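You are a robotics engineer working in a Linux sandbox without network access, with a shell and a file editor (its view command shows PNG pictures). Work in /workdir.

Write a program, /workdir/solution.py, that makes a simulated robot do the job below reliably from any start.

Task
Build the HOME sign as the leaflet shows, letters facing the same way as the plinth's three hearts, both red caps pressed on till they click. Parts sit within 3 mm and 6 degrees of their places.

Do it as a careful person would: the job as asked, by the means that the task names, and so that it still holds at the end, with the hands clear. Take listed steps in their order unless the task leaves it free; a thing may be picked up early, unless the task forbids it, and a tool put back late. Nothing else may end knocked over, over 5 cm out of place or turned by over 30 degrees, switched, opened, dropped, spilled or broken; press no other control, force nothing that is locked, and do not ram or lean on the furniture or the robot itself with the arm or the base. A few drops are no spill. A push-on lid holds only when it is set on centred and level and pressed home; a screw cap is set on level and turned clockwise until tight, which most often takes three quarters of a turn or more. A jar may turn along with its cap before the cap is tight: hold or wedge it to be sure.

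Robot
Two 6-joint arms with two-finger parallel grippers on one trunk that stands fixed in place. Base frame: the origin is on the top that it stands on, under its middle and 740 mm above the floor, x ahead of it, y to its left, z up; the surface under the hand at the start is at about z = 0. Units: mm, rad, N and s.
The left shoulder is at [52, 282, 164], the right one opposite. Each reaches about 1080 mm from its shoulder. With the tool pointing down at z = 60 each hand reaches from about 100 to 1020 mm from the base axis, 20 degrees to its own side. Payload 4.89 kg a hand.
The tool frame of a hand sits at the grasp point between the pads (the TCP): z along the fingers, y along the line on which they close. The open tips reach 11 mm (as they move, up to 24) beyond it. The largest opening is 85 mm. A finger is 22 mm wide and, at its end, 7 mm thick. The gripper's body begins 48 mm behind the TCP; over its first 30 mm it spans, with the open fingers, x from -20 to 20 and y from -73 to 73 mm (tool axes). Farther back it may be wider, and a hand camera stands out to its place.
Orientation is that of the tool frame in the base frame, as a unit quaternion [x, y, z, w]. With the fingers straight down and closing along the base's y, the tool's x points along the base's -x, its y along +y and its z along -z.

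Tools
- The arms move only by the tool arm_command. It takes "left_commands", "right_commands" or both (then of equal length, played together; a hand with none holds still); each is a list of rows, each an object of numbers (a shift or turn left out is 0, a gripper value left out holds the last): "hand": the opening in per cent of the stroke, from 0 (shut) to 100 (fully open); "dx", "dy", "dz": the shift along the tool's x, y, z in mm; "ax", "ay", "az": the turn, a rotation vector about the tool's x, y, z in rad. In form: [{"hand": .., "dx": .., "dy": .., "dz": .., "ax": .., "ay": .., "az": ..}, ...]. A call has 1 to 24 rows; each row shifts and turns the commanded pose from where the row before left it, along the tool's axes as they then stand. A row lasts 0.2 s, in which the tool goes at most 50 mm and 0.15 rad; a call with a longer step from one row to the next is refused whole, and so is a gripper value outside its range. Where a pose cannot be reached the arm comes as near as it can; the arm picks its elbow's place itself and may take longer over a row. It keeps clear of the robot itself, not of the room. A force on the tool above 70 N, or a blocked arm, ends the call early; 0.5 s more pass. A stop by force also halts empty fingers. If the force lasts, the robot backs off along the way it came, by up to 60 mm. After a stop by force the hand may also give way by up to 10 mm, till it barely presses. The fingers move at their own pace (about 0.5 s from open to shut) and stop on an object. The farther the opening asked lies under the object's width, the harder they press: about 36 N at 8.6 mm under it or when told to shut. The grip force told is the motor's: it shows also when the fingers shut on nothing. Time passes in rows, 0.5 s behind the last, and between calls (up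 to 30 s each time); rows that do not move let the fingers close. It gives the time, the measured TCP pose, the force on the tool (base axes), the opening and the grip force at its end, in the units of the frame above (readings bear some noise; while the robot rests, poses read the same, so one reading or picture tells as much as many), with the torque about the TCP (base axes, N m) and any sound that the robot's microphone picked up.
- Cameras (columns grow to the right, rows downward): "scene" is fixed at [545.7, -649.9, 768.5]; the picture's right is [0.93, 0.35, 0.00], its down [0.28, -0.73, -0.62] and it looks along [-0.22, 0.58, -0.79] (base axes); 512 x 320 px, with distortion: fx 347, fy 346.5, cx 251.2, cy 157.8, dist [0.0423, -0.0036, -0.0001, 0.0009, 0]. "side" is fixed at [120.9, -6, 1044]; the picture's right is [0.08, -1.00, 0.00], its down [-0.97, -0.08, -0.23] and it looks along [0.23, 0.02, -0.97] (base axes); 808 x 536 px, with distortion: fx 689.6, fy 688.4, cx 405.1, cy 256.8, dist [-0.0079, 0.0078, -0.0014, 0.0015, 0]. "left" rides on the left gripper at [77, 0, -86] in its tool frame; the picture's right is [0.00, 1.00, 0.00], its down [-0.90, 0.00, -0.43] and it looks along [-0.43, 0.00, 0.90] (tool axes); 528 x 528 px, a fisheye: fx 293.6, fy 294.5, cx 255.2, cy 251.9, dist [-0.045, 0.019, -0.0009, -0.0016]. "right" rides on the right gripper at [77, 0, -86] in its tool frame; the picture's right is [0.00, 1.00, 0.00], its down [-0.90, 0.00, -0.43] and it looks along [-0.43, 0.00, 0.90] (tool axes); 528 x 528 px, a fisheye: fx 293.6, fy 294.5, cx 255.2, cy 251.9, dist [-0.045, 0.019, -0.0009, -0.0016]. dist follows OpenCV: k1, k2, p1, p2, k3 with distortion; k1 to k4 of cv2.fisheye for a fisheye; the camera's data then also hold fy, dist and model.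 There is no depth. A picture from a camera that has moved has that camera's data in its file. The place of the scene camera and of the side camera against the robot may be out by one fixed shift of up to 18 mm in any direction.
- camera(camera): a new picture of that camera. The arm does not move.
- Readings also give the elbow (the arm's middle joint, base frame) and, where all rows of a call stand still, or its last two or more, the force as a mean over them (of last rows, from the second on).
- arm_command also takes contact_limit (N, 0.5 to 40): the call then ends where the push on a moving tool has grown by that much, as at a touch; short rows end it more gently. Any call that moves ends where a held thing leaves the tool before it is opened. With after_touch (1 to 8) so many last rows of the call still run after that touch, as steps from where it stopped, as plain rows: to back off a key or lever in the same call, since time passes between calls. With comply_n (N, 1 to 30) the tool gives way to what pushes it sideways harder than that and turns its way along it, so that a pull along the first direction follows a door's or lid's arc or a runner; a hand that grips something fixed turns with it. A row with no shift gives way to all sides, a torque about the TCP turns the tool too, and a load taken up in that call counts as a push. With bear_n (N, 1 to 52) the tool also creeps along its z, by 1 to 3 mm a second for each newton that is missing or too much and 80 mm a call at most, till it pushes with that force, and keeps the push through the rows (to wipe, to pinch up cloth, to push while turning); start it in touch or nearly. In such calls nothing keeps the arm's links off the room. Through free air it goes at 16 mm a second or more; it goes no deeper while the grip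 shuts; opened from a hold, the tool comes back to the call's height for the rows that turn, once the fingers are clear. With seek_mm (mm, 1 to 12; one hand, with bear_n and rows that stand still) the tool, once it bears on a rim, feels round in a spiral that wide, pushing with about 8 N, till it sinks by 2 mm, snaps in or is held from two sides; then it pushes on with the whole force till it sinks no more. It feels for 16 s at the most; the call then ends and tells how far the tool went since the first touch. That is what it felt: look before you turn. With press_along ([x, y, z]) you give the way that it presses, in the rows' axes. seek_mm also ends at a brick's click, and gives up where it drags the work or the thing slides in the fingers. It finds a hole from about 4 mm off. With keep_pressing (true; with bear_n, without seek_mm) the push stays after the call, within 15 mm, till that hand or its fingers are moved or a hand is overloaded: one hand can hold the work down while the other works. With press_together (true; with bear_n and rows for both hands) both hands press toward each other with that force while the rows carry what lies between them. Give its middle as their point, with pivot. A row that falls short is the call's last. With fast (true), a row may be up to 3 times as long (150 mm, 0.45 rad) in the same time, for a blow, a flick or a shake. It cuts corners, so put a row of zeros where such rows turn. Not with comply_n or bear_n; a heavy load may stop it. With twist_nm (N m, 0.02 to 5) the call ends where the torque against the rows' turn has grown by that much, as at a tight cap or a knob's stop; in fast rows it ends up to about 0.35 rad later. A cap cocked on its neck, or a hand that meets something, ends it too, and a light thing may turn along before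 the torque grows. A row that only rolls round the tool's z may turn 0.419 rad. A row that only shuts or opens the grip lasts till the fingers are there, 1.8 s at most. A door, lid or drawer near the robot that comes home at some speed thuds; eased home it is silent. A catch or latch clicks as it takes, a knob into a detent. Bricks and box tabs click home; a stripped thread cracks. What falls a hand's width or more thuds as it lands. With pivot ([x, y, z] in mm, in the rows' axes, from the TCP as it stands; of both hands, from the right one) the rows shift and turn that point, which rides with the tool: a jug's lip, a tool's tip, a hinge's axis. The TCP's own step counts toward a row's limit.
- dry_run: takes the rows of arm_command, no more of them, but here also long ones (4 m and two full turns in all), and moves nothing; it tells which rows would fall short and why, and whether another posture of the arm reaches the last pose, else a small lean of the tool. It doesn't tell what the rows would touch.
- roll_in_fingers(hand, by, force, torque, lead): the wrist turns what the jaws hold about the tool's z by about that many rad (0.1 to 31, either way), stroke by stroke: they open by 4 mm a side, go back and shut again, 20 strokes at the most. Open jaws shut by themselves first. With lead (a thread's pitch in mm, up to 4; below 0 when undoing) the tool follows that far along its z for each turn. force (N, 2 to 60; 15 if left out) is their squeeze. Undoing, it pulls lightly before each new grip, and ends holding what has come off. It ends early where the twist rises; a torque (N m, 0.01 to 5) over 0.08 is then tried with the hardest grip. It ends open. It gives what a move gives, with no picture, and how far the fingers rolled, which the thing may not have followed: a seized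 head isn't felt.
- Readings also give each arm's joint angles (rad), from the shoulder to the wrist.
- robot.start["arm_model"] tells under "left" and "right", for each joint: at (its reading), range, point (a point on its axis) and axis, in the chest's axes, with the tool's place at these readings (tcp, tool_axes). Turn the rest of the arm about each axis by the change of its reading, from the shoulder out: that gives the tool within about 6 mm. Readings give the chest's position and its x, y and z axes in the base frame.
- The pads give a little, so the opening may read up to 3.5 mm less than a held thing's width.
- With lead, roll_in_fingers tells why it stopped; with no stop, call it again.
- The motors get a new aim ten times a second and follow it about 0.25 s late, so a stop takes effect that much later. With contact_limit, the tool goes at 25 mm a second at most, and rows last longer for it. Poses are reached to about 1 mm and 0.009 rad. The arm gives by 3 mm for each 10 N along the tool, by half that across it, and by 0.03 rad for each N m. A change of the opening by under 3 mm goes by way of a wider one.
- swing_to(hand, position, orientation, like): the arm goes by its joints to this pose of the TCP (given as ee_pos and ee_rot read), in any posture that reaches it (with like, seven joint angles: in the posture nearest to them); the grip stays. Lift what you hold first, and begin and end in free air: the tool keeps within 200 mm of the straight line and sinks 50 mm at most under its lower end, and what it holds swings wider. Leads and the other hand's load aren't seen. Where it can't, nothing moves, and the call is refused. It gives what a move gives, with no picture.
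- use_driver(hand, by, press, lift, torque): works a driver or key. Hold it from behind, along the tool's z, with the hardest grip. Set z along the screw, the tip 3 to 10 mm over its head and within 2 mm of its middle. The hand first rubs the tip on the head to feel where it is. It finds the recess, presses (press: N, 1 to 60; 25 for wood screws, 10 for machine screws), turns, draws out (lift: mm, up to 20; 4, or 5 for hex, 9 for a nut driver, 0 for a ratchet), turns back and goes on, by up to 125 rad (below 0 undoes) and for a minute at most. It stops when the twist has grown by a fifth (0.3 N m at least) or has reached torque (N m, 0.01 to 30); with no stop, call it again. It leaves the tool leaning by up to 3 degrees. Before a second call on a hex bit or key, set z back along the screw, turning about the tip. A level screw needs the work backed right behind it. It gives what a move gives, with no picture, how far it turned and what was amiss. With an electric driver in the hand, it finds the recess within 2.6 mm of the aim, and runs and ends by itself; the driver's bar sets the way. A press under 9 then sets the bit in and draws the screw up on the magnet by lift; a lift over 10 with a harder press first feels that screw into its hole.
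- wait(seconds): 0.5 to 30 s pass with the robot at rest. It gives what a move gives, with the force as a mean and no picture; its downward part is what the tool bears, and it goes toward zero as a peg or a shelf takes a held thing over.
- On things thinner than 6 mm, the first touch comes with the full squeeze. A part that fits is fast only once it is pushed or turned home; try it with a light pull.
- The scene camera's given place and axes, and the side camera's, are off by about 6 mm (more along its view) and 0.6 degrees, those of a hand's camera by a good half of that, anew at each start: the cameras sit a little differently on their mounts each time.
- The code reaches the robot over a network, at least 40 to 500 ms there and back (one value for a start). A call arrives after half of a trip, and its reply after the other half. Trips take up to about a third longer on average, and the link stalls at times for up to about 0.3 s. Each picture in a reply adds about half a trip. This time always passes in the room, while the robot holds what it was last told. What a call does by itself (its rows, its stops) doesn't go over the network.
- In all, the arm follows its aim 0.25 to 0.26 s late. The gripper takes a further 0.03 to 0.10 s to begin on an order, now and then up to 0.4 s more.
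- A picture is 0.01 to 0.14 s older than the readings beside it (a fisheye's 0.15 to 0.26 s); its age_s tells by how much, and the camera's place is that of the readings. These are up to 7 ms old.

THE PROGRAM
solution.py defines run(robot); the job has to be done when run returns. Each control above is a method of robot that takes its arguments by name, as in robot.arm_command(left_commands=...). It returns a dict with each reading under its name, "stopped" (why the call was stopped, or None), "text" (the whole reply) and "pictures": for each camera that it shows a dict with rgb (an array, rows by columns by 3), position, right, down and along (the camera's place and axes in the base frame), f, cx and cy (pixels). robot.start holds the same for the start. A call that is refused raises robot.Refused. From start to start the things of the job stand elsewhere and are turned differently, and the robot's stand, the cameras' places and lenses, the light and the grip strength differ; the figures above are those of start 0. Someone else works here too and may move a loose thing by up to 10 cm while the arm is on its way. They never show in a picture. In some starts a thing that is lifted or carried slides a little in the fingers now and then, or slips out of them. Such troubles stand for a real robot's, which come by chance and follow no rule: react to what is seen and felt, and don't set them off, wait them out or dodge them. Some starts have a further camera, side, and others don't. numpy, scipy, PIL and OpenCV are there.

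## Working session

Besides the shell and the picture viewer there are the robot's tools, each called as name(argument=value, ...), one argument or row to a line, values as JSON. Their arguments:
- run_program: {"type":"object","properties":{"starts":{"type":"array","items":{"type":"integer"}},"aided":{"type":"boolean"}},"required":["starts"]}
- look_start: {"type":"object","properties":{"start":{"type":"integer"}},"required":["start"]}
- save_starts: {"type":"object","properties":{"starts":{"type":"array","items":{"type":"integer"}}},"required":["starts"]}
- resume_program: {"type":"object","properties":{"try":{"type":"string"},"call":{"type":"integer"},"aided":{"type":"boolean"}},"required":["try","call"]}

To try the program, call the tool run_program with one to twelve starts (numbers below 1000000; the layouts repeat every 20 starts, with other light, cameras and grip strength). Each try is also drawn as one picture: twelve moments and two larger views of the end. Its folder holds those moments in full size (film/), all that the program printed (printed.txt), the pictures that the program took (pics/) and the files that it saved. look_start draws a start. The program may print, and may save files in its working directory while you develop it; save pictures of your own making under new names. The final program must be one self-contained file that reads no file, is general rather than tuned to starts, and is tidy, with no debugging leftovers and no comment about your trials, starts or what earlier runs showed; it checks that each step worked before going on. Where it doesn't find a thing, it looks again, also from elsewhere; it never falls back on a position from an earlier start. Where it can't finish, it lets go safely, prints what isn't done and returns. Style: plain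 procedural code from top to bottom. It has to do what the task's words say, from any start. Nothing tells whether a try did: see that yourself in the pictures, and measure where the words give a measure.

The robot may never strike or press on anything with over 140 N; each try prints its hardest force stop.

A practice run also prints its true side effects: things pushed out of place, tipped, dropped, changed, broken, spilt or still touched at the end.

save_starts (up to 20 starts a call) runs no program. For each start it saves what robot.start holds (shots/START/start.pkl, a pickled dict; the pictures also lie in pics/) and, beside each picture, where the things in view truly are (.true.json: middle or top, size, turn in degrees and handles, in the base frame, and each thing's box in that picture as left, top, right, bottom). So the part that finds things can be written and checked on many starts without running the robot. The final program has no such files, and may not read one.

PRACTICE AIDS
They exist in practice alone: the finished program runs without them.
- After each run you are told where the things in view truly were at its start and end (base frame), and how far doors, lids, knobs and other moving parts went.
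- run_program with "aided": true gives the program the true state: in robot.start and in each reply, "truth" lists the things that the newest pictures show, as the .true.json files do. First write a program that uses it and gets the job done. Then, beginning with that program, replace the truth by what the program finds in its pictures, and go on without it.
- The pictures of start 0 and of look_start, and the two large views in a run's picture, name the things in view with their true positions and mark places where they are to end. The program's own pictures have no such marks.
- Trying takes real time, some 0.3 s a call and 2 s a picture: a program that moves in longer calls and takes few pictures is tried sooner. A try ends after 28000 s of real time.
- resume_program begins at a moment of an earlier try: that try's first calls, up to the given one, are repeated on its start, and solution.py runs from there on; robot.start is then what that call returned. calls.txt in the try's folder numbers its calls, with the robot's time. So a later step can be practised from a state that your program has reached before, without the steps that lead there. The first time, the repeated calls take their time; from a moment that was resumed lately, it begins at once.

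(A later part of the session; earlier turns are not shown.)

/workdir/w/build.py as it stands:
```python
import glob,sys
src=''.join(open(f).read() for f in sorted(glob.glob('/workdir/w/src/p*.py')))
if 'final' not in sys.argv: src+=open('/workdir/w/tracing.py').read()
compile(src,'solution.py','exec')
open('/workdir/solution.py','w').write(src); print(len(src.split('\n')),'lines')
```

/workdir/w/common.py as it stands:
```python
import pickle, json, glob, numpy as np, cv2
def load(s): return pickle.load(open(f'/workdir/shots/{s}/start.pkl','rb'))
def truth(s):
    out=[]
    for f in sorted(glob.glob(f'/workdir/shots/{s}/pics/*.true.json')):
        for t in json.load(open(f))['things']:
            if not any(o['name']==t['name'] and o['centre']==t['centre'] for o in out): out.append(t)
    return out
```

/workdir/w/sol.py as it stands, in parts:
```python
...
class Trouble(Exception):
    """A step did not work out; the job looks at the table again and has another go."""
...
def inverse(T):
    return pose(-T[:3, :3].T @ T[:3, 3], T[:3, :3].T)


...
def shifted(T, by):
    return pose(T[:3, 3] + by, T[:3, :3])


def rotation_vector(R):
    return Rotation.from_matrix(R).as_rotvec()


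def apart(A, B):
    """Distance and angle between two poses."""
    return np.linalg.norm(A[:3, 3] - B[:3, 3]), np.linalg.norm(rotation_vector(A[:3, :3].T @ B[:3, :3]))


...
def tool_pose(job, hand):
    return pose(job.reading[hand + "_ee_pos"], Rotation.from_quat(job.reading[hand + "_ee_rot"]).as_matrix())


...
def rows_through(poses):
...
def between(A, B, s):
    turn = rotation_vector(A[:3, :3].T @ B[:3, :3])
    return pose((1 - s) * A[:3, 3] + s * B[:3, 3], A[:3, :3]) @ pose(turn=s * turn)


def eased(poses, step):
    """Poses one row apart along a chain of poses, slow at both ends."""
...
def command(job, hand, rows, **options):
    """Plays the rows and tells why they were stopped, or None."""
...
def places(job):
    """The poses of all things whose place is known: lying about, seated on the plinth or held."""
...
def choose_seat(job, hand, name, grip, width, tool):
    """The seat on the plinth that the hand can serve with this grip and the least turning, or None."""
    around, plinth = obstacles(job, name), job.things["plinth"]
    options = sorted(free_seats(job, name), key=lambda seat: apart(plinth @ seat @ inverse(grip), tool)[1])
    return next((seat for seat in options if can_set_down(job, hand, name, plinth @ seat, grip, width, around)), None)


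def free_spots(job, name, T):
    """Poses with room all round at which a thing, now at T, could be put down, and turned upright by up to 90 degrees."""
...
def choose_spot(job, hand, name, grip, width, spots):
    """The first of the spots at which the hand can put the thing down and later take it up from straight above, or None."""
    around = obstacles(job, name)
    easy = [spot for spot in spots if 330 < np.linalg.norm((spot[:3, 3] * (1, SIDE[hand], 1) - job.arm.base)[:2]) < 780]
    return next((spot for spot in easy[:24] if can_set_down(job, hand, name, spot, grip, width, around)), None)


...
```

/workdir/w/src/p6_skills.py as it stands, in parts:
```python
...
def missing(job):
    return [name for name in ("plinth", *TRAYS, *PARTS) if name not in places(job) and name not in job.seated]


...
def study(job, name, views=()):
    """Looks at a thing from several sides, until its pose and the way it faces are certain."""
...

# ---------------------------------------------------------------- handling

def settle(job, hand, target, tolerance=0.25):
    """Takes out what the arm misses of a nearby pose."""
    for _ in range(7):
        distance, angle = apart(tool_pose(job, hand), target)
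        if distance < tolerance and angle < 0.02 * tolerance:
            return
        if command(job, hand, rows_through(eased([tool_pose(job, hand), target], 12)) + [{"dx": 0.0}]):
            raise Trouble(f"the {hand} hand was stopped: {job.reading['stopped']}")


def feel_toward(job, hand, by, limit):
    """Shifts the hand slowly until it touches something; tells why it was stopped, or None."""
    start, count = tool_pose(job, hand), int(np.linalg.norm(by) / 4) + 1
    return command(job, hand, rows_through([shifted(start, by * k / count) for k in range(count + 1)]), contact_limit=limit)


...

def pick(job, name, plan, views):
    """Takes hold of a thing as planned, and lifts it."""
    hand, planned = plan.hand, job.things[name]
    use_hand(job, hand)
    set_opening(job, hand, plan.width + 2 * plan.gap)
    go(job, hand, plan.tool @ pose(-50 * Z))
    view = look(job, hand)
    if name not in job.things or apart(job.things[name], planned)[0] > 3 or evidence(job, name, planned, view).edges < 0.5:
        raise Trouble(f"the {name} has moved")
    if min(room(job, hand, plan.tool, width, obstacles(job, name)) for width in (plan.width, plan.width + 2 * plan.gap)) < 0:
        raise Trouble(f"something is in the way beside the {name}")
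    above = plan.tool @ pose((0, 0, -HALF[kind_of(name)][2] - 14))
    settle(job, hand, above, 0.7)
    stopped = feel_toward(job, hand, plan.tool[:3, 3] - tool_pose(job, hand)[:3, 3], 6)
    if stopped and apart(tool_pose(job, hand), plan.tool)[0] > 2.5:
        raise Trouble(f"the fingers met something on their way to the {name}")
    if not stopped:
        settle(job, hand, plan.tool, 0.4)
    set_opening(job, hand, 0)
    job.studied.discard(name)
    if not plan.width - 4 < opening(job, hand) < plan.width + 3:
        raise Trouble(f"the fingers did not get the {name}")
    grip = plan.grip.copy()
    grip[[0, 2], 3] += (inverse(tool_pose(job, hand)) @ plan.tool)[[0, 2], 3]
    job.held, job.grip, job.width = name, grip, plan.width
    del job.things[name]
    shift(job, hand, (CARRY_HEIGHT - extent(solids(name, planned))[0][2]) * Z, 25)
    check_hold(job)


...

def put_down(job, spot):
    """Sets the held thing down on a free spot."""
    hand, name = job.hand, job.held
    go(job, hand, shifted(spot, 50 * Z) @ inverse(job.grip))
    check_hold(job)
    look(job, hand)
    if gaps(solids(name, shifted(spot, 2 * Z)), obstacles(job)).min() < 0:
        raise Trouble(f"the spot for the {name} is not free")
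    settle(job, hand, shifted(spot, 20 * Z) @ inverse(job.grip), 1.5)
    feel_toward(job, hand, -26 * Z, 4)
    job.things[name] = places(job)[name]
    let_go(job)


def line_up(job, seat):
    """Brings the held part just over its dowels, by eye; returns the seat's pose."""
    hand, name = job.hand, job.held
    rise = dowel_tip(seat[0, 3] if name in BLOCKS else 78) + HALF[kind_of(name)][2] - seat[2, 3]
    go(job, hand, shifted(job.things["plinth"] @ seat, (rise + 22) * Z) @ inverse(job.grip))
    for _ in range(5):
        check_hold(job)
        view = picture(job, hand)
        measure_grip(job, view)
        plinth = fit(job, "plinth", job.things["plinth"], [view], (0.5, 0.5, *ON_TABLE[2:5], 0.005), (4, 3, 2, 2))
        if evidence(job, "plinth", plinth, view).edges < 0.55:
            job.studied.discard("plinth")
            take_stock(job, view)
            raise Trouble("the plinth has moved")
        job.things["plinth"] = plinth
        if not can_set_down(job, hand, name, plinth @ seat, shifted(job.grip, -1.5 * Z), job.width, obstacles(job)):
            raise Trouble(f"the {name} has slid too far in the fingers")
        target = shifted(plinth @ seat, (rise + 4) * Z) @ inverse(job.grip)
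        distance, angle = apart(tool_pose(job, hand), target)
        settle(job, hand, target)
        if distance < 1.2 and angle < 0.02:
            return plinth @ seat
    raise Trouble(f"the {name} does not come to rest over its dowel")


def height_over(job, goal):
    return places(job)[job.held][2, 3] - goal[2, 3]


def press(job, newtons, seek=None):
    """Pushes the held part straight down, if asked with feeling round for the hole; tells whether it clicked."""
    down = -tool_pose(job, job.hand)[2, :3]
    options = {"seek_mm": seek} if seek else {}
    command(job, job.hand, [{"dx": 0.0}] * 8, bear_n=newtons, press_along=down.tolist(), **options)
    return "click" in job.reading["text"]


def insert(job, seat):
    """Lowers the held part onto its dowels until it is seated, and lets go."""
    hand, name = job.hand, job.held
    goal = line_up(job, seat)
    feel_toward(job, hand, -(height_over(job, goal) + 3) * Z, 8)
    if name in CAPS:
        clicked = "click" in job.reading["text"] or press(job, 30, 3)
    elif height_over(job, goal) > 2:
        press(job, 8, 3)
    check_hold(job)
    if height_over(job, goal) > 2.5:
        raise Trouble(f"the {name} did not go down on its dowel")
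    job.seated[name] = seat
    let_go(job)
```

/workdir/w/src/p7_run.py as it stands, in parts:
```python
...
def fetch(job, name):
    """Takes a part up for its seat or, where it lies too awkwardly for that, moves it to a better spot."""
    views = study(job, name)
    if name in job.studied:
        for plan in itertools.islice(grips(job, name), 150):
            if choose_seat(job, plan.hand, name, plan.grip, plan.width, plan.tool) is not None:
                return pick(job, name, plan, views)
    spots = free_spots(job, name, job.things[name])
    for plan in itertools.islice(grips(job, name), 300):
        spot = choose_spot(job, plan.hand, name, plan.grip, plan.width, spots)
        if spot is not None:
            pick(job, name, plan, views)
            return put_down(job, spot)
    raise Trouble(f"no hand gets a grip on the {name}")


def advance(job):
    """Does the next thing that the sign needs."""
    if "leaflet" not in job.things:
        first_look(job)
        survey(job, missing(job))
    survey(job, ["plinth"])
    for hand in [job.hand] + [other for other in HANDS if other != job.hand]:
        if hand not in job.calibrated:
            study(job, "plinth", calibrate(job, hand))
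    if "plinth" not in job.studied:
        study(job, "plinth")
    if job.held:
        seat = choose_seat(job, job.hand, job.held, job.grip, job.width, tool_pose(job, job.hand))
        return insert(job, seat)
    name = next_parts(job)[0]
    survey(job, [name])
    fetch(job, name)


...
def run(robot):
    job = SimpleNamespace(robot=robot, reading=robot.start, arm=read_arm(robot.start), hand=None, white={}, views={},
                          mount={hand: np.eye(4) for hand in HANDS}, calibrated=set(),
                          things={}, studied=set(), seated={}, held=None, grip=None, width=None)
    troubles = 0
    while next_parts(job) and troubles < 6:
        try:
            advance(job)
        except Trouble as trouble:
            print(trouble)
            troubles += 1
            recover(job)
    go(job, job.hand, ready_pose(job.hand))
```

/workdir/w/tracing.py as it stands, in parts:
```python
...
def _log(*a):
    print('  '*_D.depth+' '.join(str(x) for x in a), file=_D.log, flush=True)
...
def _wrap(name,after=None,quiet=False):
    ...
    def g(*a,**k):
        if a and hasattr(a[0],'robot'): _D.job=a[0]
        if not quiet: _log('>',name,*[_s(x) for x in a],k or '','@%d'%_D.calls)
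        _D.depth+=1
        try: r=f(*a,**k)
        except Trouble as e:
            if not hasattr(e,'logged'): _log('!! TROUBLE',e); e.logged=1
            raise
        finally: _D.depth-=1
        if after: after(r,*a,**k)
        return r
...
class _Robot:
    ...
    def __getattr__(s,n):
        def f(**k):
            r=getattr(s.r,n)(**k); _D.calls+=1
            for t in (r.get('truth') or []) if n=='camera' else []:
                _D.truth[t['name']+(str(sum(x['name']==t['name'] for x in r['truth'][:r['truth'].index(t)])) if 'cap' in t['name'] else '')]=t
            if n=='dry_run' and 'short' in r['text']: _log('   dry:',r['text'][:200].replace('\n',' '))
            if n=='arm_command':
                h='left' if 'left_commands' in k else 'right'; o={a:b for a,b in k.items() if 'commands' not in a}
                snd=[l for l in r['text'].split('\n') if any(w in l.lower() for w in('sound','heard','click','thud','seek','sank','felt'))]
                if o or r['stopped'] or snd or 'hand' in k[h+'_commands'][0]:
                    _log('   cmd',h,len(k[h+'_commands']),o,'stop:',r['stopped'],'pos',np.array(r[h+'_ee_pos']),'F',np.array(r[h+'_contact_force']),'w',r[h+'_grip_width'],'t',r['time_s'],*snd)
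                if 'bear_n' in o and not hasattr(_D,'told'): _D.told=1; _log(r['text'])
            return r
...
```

```bash
cd /workdir/w; python3 - <<'E'
from dev import *
o=pickle.load(open('../runs/010_start40/servo.pkl','rb')); T0=o[0][1]; q0=np.array(o[0][2]); c=0
for tag,T,q in o:
    D=inverse(T0)@T
    if tag in(.15,-.15): c+=tag
    print(tag,'%.2f'%c,D[:3,3].round(1),(1000*rotation_vector(D[:3,:3])).round(0),np.delete((1000*(np.array(q)-q0)).round().astype(int),2))
E
```

```text
start 0.00 [0. 0. 0.] [0. 0. 0.] [0 0 0 0 0 0]
0.15 0.15 [-1.1 -0.1 -0.1] [-0.  0.  2.] [-2  0  0  0 -2 -4]
0.15 0.30 [-2.2 -0.7 -0.1] [-0.  0.  2.] [-4  2  0  0  0 -6]
0.15 0.45 [-1.9 -1.3  0.2] [-0.  0.  2.] [-4  3 -2  0  0 -4]
0.15 0.60 [-1.9 -1.3  0.1] [-0.  0.  2.] [-4  3 -2  0  0 -4]
0.15 0.75 [-2.  -1.4  0.1] [-0.  0.  2.] [-4  3 -2  0  0 -4]
0.15 0.90 [-1.9 -1.3  0.1] [-0.  0.  2.] [-4  3 -2  0  0 -4]
0.15 1.05 [-2.  -1.4  0.1] [-0.  0.  2.] [-4  3 -2  0  0 -4]
0.15 1.20 [-1.4 -2.5  0.2] [-0.  0.  2.] [-2  7 -5  0  0 -4]
0.15 1.35 [-1.6 -2.5  0.2] [-0.  0.  2.] [-2  5 -4  0  0 -4]
0.15 1.50 [-0.7 -1.1  0.2] [-0.  0.  2.] [-2  3 -2  0  0 -2]
0.15 1.65 [-0.9 -1.1 -0.8] [-0.  0.  2.] [-2  2 -4 -1  0 -2]
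0.15 1.80 [-0.4 -2.2 -0.7] [-0.  0.  2.] [ 0  5 -5 -1  0 -2]
0.15 1.95 [-0.4 -2.2 -0.2] [-0.  0.  2.] [ 0  5 -5 -1  0 -2]
0.15 2.10 [-0.4 -2.2 -0.2] [-0.  0.  2.] [ 0  5 -5 -1  0 -2]
0.15 2.25 [-0.4 -2.2 -0.2] [-0.  0.  2.] [ 0  5 -5 -1  0 -2]
0.15 2.40 [-0.4 -2.2 -0.2] [-0.  0.  2.] [ 0  5 -5 -1  0 -2]
0.15 2.55 [ 0.5 -2.  -0.2] [-0.  0.  2.] [ 1  5 -4  0  0  0]
0.15 2.70 [ 0.5 -2.  -0.2] [-0.  0.  2.] [ 1  5 -4  0  0  0]
0.15 2.85 [ 0.5 -2.  -0.2] [-0.  0.  2.] [ 1  5 -4  0  0  0]
0.15 3.00 [ 0.5 -2.  -0.2] [-0.  0.  2.] [ 1  5 -4  0  0  0]
-0.15 2.85 [ 0.6 -1.8 -1.2] [-0.  0.  2.] [ 1  3 -5 -3  0  0]
-0.15 2.70 [ 0.3 -0.7 -1.2] [-0.  0.  2.] [ 1  2 -4 -3  0  0]
-0.15 2.55 [ 0.5 -2.  -1. ] [-0.  0.  2.] [ 1  5 -5 -3  0  0]
-0.15 2.40 [ 0.5 -2.  -1. ] [-0.  0.  2.] [ 1  3 -5 -3  0  0]
-0.15 2.25 [ 0.5 -2.  -1. ] [-0.  0.  2.] [ 1  3 -5 -3  0  0]
-0.15 2.10 [-0.5 -2.   0.1] [-0.  0.  2.] [ 0  5 -5  0 -2 -2]
-0.15 1.95 [-0.5 -1.9  0.1] [-0.  0.  2.] [ 0  5 -4  0  0 -2]
-0.15 1.80 [-1.  -2.  -0.3] [-0.  0.  2.] [-2  5 -5 -1  0 -2]
-0.15 1.65 [-1.  -2.  -0.3] [-0.  0.  2.] [-2  5 -5 -1  0 -2]
-0.15 1.50 [-1.  -2.  -0.3] [-0.  0.  2.] [-2  5 -5 -1  0 -2]
-0.15 1.35 [-1.  -2.  -0.3] [-0.  0.  2.] [-2  5 -5 -1  0 -2]
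-0.15 1.20 [-1.  -2.  -0.3] [-0.  0.  2.] [-2  5 -5 -1  0 -2]
-0.15 1.05 [-1.7 -1.7 -0.2] [-0.  0.  2.] [-4  3 -4 -1  0 -4]
-0.15 0.90 [-1.6 -1.6 -0.2] [-0.  0.  2.] [-4  3 -4 -1  0 -4]
-0.15 0.75 [-2.7 -2.1 -1.3] [-0.  0.  2.] [-6  3 -5 -3 -2 -6]
-0.15 0.60 [-2.7 -2.1 -1.3] [-0.  0.  2.] [-6  3 -5 -3  0 -6]
-0.15 0.45 [-2.7 -2.1 -1.3] [-0.  0.  2.] [-6  3 -5 -3  0 -6]
-0.15 0.30 [-2.1 -2.  -0.8] [-0.  0.  2.] [-4  3 -5 -1  0 -6]
-0.15 0.15 [-2.1 -1.8  0.4] [-0.  0.  2.] [-4  5 -4  0  0 -6]
-0.15 0.00 [-1.5 -1.   0.5] [-0.  0.  2.] [-4  3  0  2  0 -4]
0 0.00 [-1.5 -1.   0.5] [-0.  0.  2.] [-4  3  0  2  0 -4]
0 0.00 [-1.5 -1.   0.5] [-0.  0.  2.] [-4  3  0  2  0 -4]
0 0.00 [-1.5 -1.   0.5] [-0.  0.  2.] [-4  3  0  2  0 -4]
0 0.00 [-1.5 -1.   0.5] [-0.  0.  2.] [-4  3  0  2  0 -4]
0.002 0.00 [-1.2 -1.9  0.6] [-0.  0.  2.] [-2  5 -4  0  0 -4]
0.002 0.00 [-2.6 -2.   0.4] [-0.  0.  2.] [-4  5 -4  2 -2 -6]
0.002 0.00 [-1.4 -2.1  0.7] [-0.  0.  2.] [-2  5 -4  2  0 -4]
0.002 0.00 [-1.4 -2.1  0.7] [-0.  0.  2.] [-2  5 -4  2  0 -4]
0.002 0.00 [-1.3 -2.  -0.4] [ 1. -2. 10.] [ -2   5  -5  -1   0 -13]
0.002 0.00 [-1.1 -2.1  0.7] [ 1. -2. 10.] [ -2   5  -4   2   0 -13]
0.002 0.00 [-1.2 -2.   0.6] [ 1. -2. 10.] [ -2   5  -4   2   0 -13]
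0.002 0.00 [-1.2 -2.  -0.5] [ 1. -2. 10.] [ -2   5  -5  -1   0 -13]
0.002 0.00 [-2.2 -2.4 -0.4] [ 1. -2. 10.] [ -4   5  -5  -1  -2 -14]
0.002 0.00 [-2.2 -1.7 -0.2] [-0.  0. 19.] [ -4   3  -4  -1   0 -23]
-0.002 0.00 [-1.7 -0.9 -0.1] [-0.  0. 19.] [ -4   2  -2   0   0 -23]
-0.002 0.00 [-1.5 -1.8  0.2] [ 1. -2. 10.] [ -4   5  -4   0   0 -13]
-0.002 0.00 [-1.6 -1.8  0.2] [ 1. -2. 10.] [ -4   5  -4   0  -2 -13]
-0.002 0.00 [-2.7 -2.1 -0.9] [ 1. -2. 10.] [ -6   3  -5  -3  -2 -14]
-0.002 0.00 [-2.5 -2.1  0.1] [ 1. -2. 10.] [ -6   5  -4   0  -2 -14]
-0.002 0.00 [-2.5 -2.   0.1] [ 1. -2. 10.] [ -6   5  -4   0  -2 -14]
-0.002 0.00 [-2.6 -2.2 -0.8] [-0.  0.  2.] [-6  3 -5 -3 -2 -6]
-0.002 0.00 [-2.6 -2.2 -0.8] [-0.  0.  2.] [-6  3 -5 -3 -2 -6]
-0.002 0.00 [-2.6 -2.2 -0.8] [-0.  0.  2.] [-6  3 -5 -3 -2 -6]
-0.002 0.00 [-2.3 -3.1 -0.8] [-0.  0.  2.] [-4  7 -7 -3  0 -6]
z 0.00 [-2.1 -3.2  0.8] [-0.  0.  2.] [-4  9 -5  2 -2 -6]
z 0.00 [-2.2 -3.1  3.8] [-0.  0.  2.] [-4 10  0  9 -2 -6]
z 0.00 [-1.4 -2.9  5.9] [-0.  0.  2.] [-2 12  3 14  0 -4]
z 0.00 [-1.2 -2.8  7.8] [-0.  0.  2.] [-2 14  7 19 -2 -4]
z 0.00 [-1.5 -2.   9.7] [-0.  0.  2.] [-4 14 14 26 -2 -4]
z 0.00 [-1.1 -2.9 11.8] [-0.  0.  2.] [-2 19 14 32  0 -4]
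z 0.00 [-1.4 -1.9 13.4] [-0.  0.  2.] [-4 17 19 35 -2 -4]
z 0.00 [-2.3 -3.  15.4] [-0.  0.  2.] [-4 23 19 40 -2 -6]
z 0.00 [-1.7 -2.9 18.1] [-0.  0.  2.] [-2 26 24 49  0 -4]
z 0.00 [-1.5 -2.9 19.1] [-0.  0.  2.] [-2 26 26 51  0 -4]
z 0.00 [-1.5 -2.9 21.4] [-0.  0.  2.] [-2 30 30 58 -2 -4]
z 0.00 [-1.4 -2.7 23.3] [-0.  0.  2.] [-2 31 33 63 -2 -4]
```

```bash
cd /workdir/w
python3 - <<'E'
f='src/p6_skills.py'; s=open(f).read()
a=s.index('def settle'); b=s.index('def feel_toward')
s=s[:a]+'''def settle(job, hand, target, tolerance=0.35):
    """Takes out what the arm misses of a nearby pose; its joints move in small steps, so the last of it by halves."""
    for attempt in range(8):
        here = tool_pose(job, hand)
        distance, angle = np.linalg.norm((target[:3, 3] - here[:3, 3]) * (1, 1, 0.5)), apart(here, target)[1]
        if distance < tolerance + 0.06 * attempt and angle < 0.006 + 0.002 * tolerance + 0.0005 * attempt:
            return
        goal = target if distance > 1.5 else between(here, target, 0.55)
        if command(job, hand, rows_through(eased([here, goal], 12)) + [{"dx": 0.0}]):
            raise Trouble(f"the {hand} hand was stopped: {job.reading['stopped']}")


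'''+s[b:]
s=s.replace("def pick(job, name, plan, views):","def pick(job, name, plan, chances):")
s=s.replace("job.held, job.grip, job.width = name, grip, plan.width","job.held, job.grip, job.width, job.chances = name, grip, plan.width, chances")
s=s.replace("shifted(job.grip, -1.5 * Z)","shifted(job.grip, GRIP_PLAY * Z)")
s=s.replace('''def put_down(job, spot):
    """Sets the held thing down on a free spot."""
    hand, name = job.hand, job.held
''','''def put_down(job):
    """Sets the held thing down on a free spot."""
    hand, name = job.hand, job.held
    spots = free_spots(job, name, places(job)[name])
    spot = choose_spot(job, hand, name, shifted(job.grip, GRIP_PLAY * Z), job.width, spots)
    if spot is None:
        raise Trouble(f"there is no free spot for the {name}")
''')
s=s.replace("# ---------------------------------------------------------------- handling\n","# ---------------------------------------------------------------- handling\n\nGRIP_PLAY = 1.5   # how much deeper than planned a thing may sit in the fingers\n\n")
s=s.replace('''        clicked = "click" in job.reading["text"] or press(job, 30, 3)
''','''        print(job.reading["text"][-300:], height_over(job, goal))
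        for newtons in (10, 20, 30, 40):
            press(job, newtons)
            print(job.reading["text"][-300:], height_over(job, goal))
''')
open(f,'w').write(s)
f='src/p7_run.py'; s=open(f).read()
s=s.replace("    views = study(job, name)\n","    study(job, name)\n").replace("return pick(job, name, plan, views)","return pick(job, name, plan, 3)")
s=s.replace('''        spot = choose_spot(job, plan.hand, name, plan.grip, plan.width, spots)
        if spot is not None:
            pick(job, name, plan, views)
            return put_down(job, spot)
''','''        if choose_spot(job, plan.hand, name, plan.grip, plan.width, spots) is not None:
            return pick(job, name, plan, 0)
''')
s=s.replace('''        seat = choose_seat(job, job.hand, job.held, job.grip, job.width, tool_pose(job, job.hand))
        return insert(job, seat)
''','''        job.chances -= 1
        seat = choose_seat(job, job.hand, job.held, shifted(job.grip, GRIP_PLAY * Z), job.width, tool_pose(job, job.hand))
        return insert(job, seat) if job.chances >= 0 and seat is not None else put_down(job)
''')
s=s.replace("grip=None, width=None)","grip=None, width=None, chances=0)")
open(f,'w').write(s)
s=open('tracing.py').read()
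s=s.replace("r['stopped'],'pos'","(r['stopped'] or '').replace('the force on the tool changed by as much as was asked','TOUCH').split('; the comm')[0],'pos'")
s=s.replace("_log('>',name","name=='survey' and not set(a[1])&set(missing(a[0])) or _log('>',name")
open('tracing.py','w').write(s)
E
python3 build.py
```

```text
1412 lines
```

run_program(
  starts=[40,41],
  aided=true,
)

```text
start 40: the program ran to its end; ended at 496 s after 329 calls; force stops 0; side effects: none; picture: runs/011_start40/film.png
truly, at the start (base frame, mm): sign plinth middle [315.0, -43.0, 50.0], turned -90.0 degrees; black letter block middle [346.0, 219.0, 27.0], turned -91.0 degrees; white letter block middle [355.0, 322.0, 27.0], turned 76.0 degrees; blue letter block middle [477.0, 31.0, 22.0], turned 43.0 degrees; purple letter block middle [435.0, 158.0, 27.0], turned -37.0 degrees; sign rail middle [379.0, -346.0, 19.0], turned 37.0 degrees; red dowel cap middle [427.0, -69.0, 10.0], turned -30.0 degrees; red dowel cap middle [231.0, -95.0, 10.0], turned 62.0 degrees; sign leaflet middle [639.0, -76.0, 133.0], turned -89.0 degrees; rail tray middle [338.0, -386.0, 8.0], turned -100.0 degrees; letter tray middle [361.0, 244.0, 8.0], turned -90.0 degrees
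truly, at the end (base frame, mm): sign plinth middle [314.0, -43.0, 50.0], turned -90.0 degrees; black letter block middle [315.0, 34.0, 56.0], turned -90.0 degrees; white letter block middle [315.0, -18.0, 56.0], turned -90.0 degrees; blue letter block middle [314.0, -69.0, 56.0], turned -90.0 degrees; purple letter block middle [314.0, -121.0, 56.0], turned -90.0 degrees; sign rail middle [314.0, -43.0, 84.0], turned 90.0 degrees; red dowel cap middle [314.0, -121.0, 102.0], turned -30.0 degrees; red dowel cap middle [315.0, 35.0, 102.0], turned 79.0 degrees; sign leaflet middle [639.0, -76.0, 133.0], turned -89.0 degrees; rail tray middle [338.0, -386.0, 8.0], turned -100.0 degrees
urn about the tool's z of: [2.967, -2.967]
chest position: [-0.1, 0.0, 164.1]
chest axes: [[1.0, 0.0, 0.0002], [0.0, 1.0, 0.0], [-0.0002, 0.0, 1.0]] -2.425775502883255
right_gripper_force: 32.2
right_joint angles: [0.803, 0.195, 0.0, 1.988, 2.189, 1.574, 0.023]
right_elbow: [114.4, -357.6, 578.8]
right joints allow a turn about the tool's z of: [2.967, -2.967]
chest position: [-0.1, 0.0, 164.1]
chest axes: [[1.0, 0.0, 0.0003], [0.0, 1.0, 0.0], [-0.0003, 0.0, 1.0]] -2.425775502883255
gripper_force: 31.9
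right_joint angles: [0.803, 0.197, 0.0, 1.988, 2.19, 1.574, 0.021]
right_elbow: [110.4, -354.4, 582.3]
right joints allow a turn about the tool's z of: [2.967, -2.967]
chest position: [-0.1, 0.0, 164.1]
chest axes: [[1.0, 0.0, 0.0004], [0.0, 1.0, 0.0001], [-0.0004, -0.0001, 1.0]] -2.525775502883249
the right hand did not arrive: it fell short
 about the tool's z of: [5.061, -0.873]
chest position: [-0.1, 0.0, 164.1]
chest axes: [[1.0, 0.0, 0.0], [0.0, 1.0, 0.0], [0.0, 0.0, 1.0]]
stopped in row 5 (right hand): the force on the tool changed by as much as was asked; the commanded pose now lies on the row's line, as far along as the tool got 1.4188559300282293
per_force: 31.4
right_joint angles: [0.518, -0.12, 0.0, 2.307, 2.189, 1.571, -2.1]
right_elbow: [12.8, -436.7, 585.1]
right joints allow a turn about the tool's z of: [5.061, -0.873]
chest position: [-0.1, 0.0, 164.1]
chest axes: [[1.0, 0.0, 0.0001], [0.0, 1.0, 0.0], [-0.0001, 0.0, 1.0]]
heard: snap 0.12051328237254211
gripper_force: 31.9
right_joint angles: [0.518, -0.113, 0.0, 2.313, 2.201, 1.571, -2.1]
right_elbow: [16.1, -435.8, 587.5]
right joints allow a turn about the tool's z of: [5.061, -0.873]
chest position: [-0.1, 0.0, 164.1]
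chest axes: [[1.0, 0.0, 0.0002], [0.0, 1.0, -0.0001], [-0.0002, 0.0001, 1.0]] -3.080400583297674
ipper_force: 31.8
right_joint angles: [0.518, -0.113, 0.0, 2.313, 2.201, 1.571, -2.101]
right_elbow: [16.1, -435.8, 587.5]
right joints allow a turn about the tool's z of: [5.061, -0.873]
chest position: [-0.1, 0.0, 164.1]
chest axes: [[1.0, 0.0, 0.0003], [0.0, 1.0, -0.0001], [-0.0003, 0.0001, 1.0]] -3.180400060719279
_gripper_force: 32.1
right_joint angles: [0.52, -0.113, 0.0, 2.314, 2.204, 1.573, -2.1]
right_elbow: [16.1, -435.8, 587.5]
right joints allow a turn about the tool's z of: [5.061, -0.873]
chest position: [-0.1, 0.0, 164.1]
chest axes: [[1.0, 0.0, 0.0004], [0.0, 1.0, -0.0002], [-0.0004, 0.0002, 1.0]] -3.1812471516330447
the right hand did not arrive: it fell short

start 41: the program crashed; ended at 107 s after 63 calls; force stops 0; side effects: none; picture: runs/011_start41/film.png
truly, at the start (base frame, mm): sign plinth middle [315.0, -105.0, 50.0], turned -90.0 degrees; black letter block middle [481.0, -136.0, 22.0], turned 18.0 degrees; white letter block middle [358.0, 102.0, 27.0], turned -161.0 degrees; blue letter block middle [216.0, -28.0, 22.0], turned -81.0 degrees; purple letter block middle [230.0, 271.0, 27.0], turned 112.0 degrees; sign rail middle [405.0, -396.0, 19.0], turned 96.0 degrees; red dowel cap middle [234.0, -332.0, 15.0], turned -74.0 degrees; red dowel cap middle [252.0, -423.0, 15.0], turned 140.0 degrees; letter tray middle [350.0, 185.0, 8.0], turned -90.0 degrees; sign leaflet middle [638.0, -105.0, 133.0], turned -90.0 degrees; rail tray middle [358.0, -392.0, 8.0], turned -93.0 degrees
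truly, at the end (base frame, mm): sign plinth middle [315.0, -105.0, 50.0], turned -90.0 degrees; black letter block middle [481.0, -136.0, 22.0], turned 18.0 degrees; white letter block middle [358.0, 102.0, 27.0], turned -161.0 degrees; blue letter block middle [216.0, -28.0, 22.0], turned -81.0 degrees; purple letter block middle [230.0, 271.0, 27.0], turned 112.0 degrees; sign rail middle [405.0, -396.0, 19.0], turned 96.0 degrees; red dowel cap middle [234.0, -332.0, 15.0], turned -74.0 degrees; red dowel cap middle [252.0, -423.0, 15.0], turned 140.0 degrees; rail tray middle [358.0, -392.0, 8.0], turned -93.0 degrees; sign leaflet middle [638.0, -105.0, 133.0], turned -90.0 degrees; letter tray middle [350.0, 185.0, 8.0], turned -90.0 degrees
the left hand has no free way to [345. 150. 300.]
the left hand has no free way to [345. 150. 300.]
the left hand has no free way to [345. 150. 300.]
the left hand has no free way to [345. 150. 300.]
the left hand has no free way to [345. 150. 300.]
the left hand has no free way to [345. 150. 300.]
Traceback (most recent call last):
  File "solution.py", line 1407, in run
    try: _run(_Robot(robot))
         ~~~~^^^^^^^^^^^^^^^
  File "solution.py", line 1327, in run
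    go(job, job.hand, ready_pose(job.hand))
    ~~^^^^^^^^^^^^^^^^^^^^^^^^^^^^^^^^^^^^^
  File "solution.py", line 863, in go
    raise Trouble(f"the {hand} hand has no free way to {target[:3, 3].round()}")
<run_path>.Trouble: the left hand has no free way to [345. 150. 300.]
```

```bash
cd /workdir; grep -v "stock:" runs/011_start40/log.txt | cut -c1-260 | awk '/fetch  first cap/{p=1} p' | grep -vE "^(left|right|chest|time)" | grep -vE "settle|picture" | head -70; echo; tail -42 runs/011_start41/log.txt | head -14 | cut -c1-250; grep -n "stock" runs/011_start41/log.txt | tail -12 | cut -c1-200
```

```text
> fetch  first cap  @245
  > study  first cap  @245
   studied first cap T(230.8 -95.4 10.5|y-7.2 t0.0) err [-0.17 -0.45  0.51] yaw -69.2 (true tilt 0) [1.0, 1.0]
  > pick  first cap plan(right T(230.8 -95.4 26.7|y-142.2 t0.0) w22 gap8 grip[ 0.    0.   16.22]) 3  @254
       cmd right 1 {} stop:  pos [245. -96.  57.] F [ 0.5  0.  -0.1] w 38.6 t 391.6
       cmd right 6 {'contact_limit': 6} stop:  pos [231.8 -94.6  26.6] F [-0.3  0.3  0.2] w 38.6 t 406.1
       cmd right 1 {} stop:  pos [230.9 -95.1  26.5] F [-0.2 -0.5 -0.9] w 21.5 t 408.1
> insert  T(-78.0 0.0 81.5|y90.0 t0.0)  @268
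  > line_up  T(-78.0 0.0 81.5|y90.0 t0.0)  @268
     grip [ 0.08 -0.22 15.74] tilt(y) -0.0 {'shown': 0.56, 'edges': 0.99, 'colour': 0.96} plinth T(314.1 -43.3 18.9|y-89.9 t0.0) {'shown': 0.32, 'edges': 0.81, 'colour': 0.92}
     grip [ 0.23 -0.04 15.8 ] tilt(y) -0.1 {'shown': 0.54, 'edges': 0.99, 'colour': 0.99} plinth T(314.3 -43.4 18.9|y-90.0 t0.0) {'shown': 0.32, 'edges': 0.92, 'colour': 0.93}
   height over 12.68
     cmd right 4 {'contact_limit': 8} stop: stopped in row 4 (right hand): TOUCH pos [314.5  35.1 117.7] F [-0.4 -1.4  0.6] w 21.5 t 423.6
   height over 1.48
     cmd right 8 {'bear_n': 10, 'press_along': [0.0003257423378107919, 0.004458473347582064, 0.9999900079037485]} stop:  pos [314.4  35.  116.3] F [-1.4 -2.3  8.4] w 21.5 t 425.8 heard: snap
  time_s: 425.8
heard: snap
   height over 0.08
     cmd right 8 {'bear_n': 20, 'press_along': [0.002174273626740369, 0.005219855434784782, 0.9999840126939213]} stop:  pos [314.9  35.4 113.8] F [-2.7 -4.1 21.7] w 20.9 t 428.0
   height over -2.43
     cmd right 8 {'bear_n': 30, 'press_along': [0.005549811306415583, 0.0022799224826355905, 0.9999820006119794]} stop:  pos [314.9  35.5 113.8] F [-2.6 -6.6 32.1] w 20.9 t 430.2
   height over -2.43
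     cmd right 8 {'bear_n': 40, 'press_along': [0.005549811306415583, 0.0022799224826355905, 0.9999820006119794]} stop:  pos [315.   35.6 113.7] F [-4.4 -8.2 39.6] w 20.9 t 432.4
   height over -2.53
   height over -2.53
  > let_go   @285
       cmd right 1 {} stop:  pos [315.1  35.7 114.9] F [ 0.2 -0.6  0. ] w 31.4 t 434.4
    !! TROUBLE the right hand did not arrive: it fell short
> recover   @287
     cmd right 1 {} stop:  pos [314.8  36.2 128.7] F [0.9 0.3 0.6] w 39.0 t 437.2
     cmd right 1 {} stop:  pos [313.2  35.  170.6] F [ 0.5  0.5 -0.6] w 85.1 t 440.0
> fetch  second cap  @290
  > study  second cap  @290
   studied second cap T(426.2 -69.9 10.5|y19.1 t0.0) err [-0.79 -0.87  0.46] yaw 49.1 (true tilt 0) [1.0, 1.0]
  > pick  second cap plan(right T(426.2 -69.9 26.7|y-25.9 t0.0) w22 gap8 grip[ 0.   -0.   16.22]) 3  @298
       cmd right 1 {} stop:  pos [437.1 -74.5  56.6] F [-0.3 -0.9  0.4] w 38.2 t 452.1
       cmd right 6 {'contact_limit': 6} stop:  pos [425.4 -70.1  28.4] F [ 0.5  0.3 -0.3] w 38.2 t 460.3
       cmd right 1 {} stop:  pos [426.3 -69.7  27.4] F [-0.7  1.5  0.5] w 21.3 t 462.5
> insert  T(78.0 0.0 81.5|y105.0 t0.0)  @309
  > line_up  T(78.0 0.0 81.5|y105.0 t0.0)  @309
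     grip [-0.52  0.2  16.51] tilt(y) 0.0 {'shown': 0.54, 'edges': 1.0, 'colour': 0.95} plinth T(314.3 -43.3 18.9|y-90.0 t0.0) {'shown': 0.34, 'edges': 0.79, 'colour': 0.9}
     grip [-0.36  0.5  16.56] tilt(y) -0.1 {'shown': 0.56, 'edges': 0.94, 'colour': 0.93} plinth T(314.2 -42.8 18.9|y-90.0 t0.0) {'shown': 0.34, 'edges': 0.85, 'colour': 0.87}
   height over 13.12
     cmd right 5 {'contact_limit': 8} stop: stopped in row 5 (right hand): TOUCH pos [ 314.  -120.8  118.4] F [-0.8 -1.   0.7] w 21.3 t 473.8
   height over 1.42
     cmd right 8 {'bear_n': 10, 'press_along': [-0.0014163937574645752, 0.0024486807332438415, 0.9999959988876908]} stop:  pos [ 314.2 -120.8  117.1] F [-2.2 -2.  11. ] w 20.8 t 476.0 heard: snap
   height over 0.12
     cmd right 8 {'bear_n': 20, 'press_along': [-0.0, -0.0, 0.9999999999999999]} stop:  pos [ 314.1 -120.7  113.9] F [-3.7 -2.3 18.3] w 20.8 t 478.2
   height over -3.08
     cmd right 8 {'bear_n': 30, 'press_along': [-0.0019315402934101684, 0.0005178767453346103, 0.9999980004758868]} stop:  pos [ 314.2 -120.7  113.8] F [-6.1 -4.5 30. ] w 20.8 t 480.4
   height over -3.18
     cmd right 8 {'bear_n': 40, 'press_along': [-0.0019325391784307821, 0.0005161440041771655, 0.9999979994418442]} stop:  pos [ 314.2 -120.7  113.8] F [-4.9 -7.4 40.7] w 20.8 t 482.6
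   height over -3.18
   height over -3.18
  > let_go   @322
       cmd right 1 {} stop:  pos [ 314.  -121.   114.9] F [ 0.2 -0.2  1.3] w 31.0 t 484.5
    !! TROUBLE the right hand did not arrive: it fell short
> recover   @324
     cmd right 1 {} stop:  pos [ 312.9 -120.1  130.6] F [0.7 0.5 1.1] w 39.4 t 487.3
     cmd right 1 {} stop:  pos [ 313.  -121.9  170.1] F [ 0.5 -0.2  0.7] w 85.1 t 490.3

     cmd left 1 {} stop:  pos [ 341.7 -170.7  170.7] F [ 0.5  0.9 -0.1] w 85.1 t 92.3
     cmd left 1 {} stop:  pos [ 341.7 -170.7  170.7] F [0.4 0.9 0. ] w 85.1 t 94.1
> fetch  H block  @51
  > study  H block  @51
    > park  left  @51
      !! TROUBLE the left hand has no free way to [345. 150. 300.]
> recover   @51
     cmd left 1 {} stop:  pos [ 341.7 -170.6  170.7] F [ 0.3 -0.8 -0.3] w 85.1 t 95.5
     cmd left 1 {} stop:  pos [ 341.7 -170.6  170.7] F [-0.1 -0.5 -0.6] w 85.1 t 97.2
> fetch  H block  @54
  > study  H block  @54
    > park  left  @54
      !! TROUBLE the left hand has no free way to [345. 150. 300.]
> recover   @54
9:    stock: plinth new T(315.5 -102.1 19.0|y90.3 t0.0) err [0.52 2.87 0.  ] yaw -179.7 (true tilt 0)
10:    stock: first cap new T(233.6 -330.6 12.3|y-5.3 t0.1) err [-0.42  1.38 -2.66] yaw 68.7 (true tilt 0)
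11:    stock: first tray from T(348.5 188.8 8.0|y90.3 t0.0) T(348.9 178.8 8.0|y90.2 t0.0) 
12:    stock: rail new T(403.2 -395.3 14.9|y96.6 t0.3) err [-1.75  0.72 -4.14] yaw 0.6 (true tilt 0)
13:    stock: second cap new T(251.1 -420.8 12.4|y0.3 t0.0) err [-0.86  2.2  -2.6 ] yaw -139.7 (true tilt 0)
14:    stock: second tray new T(357.8 -385.6 8.0|y87.3 t0.0) 
28:    stock: M block from T(216.0 -26.8 17.3|y9.6 t0.4) T(218.9 -26.5 23.0|y9.6 t0.2) err [2.94 1.46 1.01] yaw 90.6 (true tilt 0)
29:    stock: heart block from T(357.1 103.2 23.5|y19.1 t0.5) T(361.5 106.6 26.3|y19.0 t0.8) err [ 3.51  4.56 -0.67] yaw 180.0 (true tilt 0)
30:    stock: plinth from T(311.5 -103.3 19.0|y-89.5 t0.0) T(318.8 -103.4 19.0|y90.1 t0.0) err [3.76 1.65 0.01] yaw -179.9 (true tilt 0)
32:    stock: first cap from T(235.1 -331.7 12.3|y-5.9 t0.1) T(232.5 -341.0 11.9|y-9.9 t0.0) err [-1.48 -8.96 -3.07] yaw 64.1 (true tilt 0)
33:    stock: heart block from T(361.5 106.6 26.3|y19.0 t0.8) T(357.4 100.3 27.1|y19.9 t0.5) err [-0.56 -1.68  0.11] yaw -179.1 (true tilt 0)
34:    stock: second cap from T(252.3 -424.0 11.2|y2.1 t0.0) T(250.3 -435.5 10.8|y3.5 t0.0) err [ -1.69 -12.54  -4.21] yaw -136.5 (true tilt 0)
```

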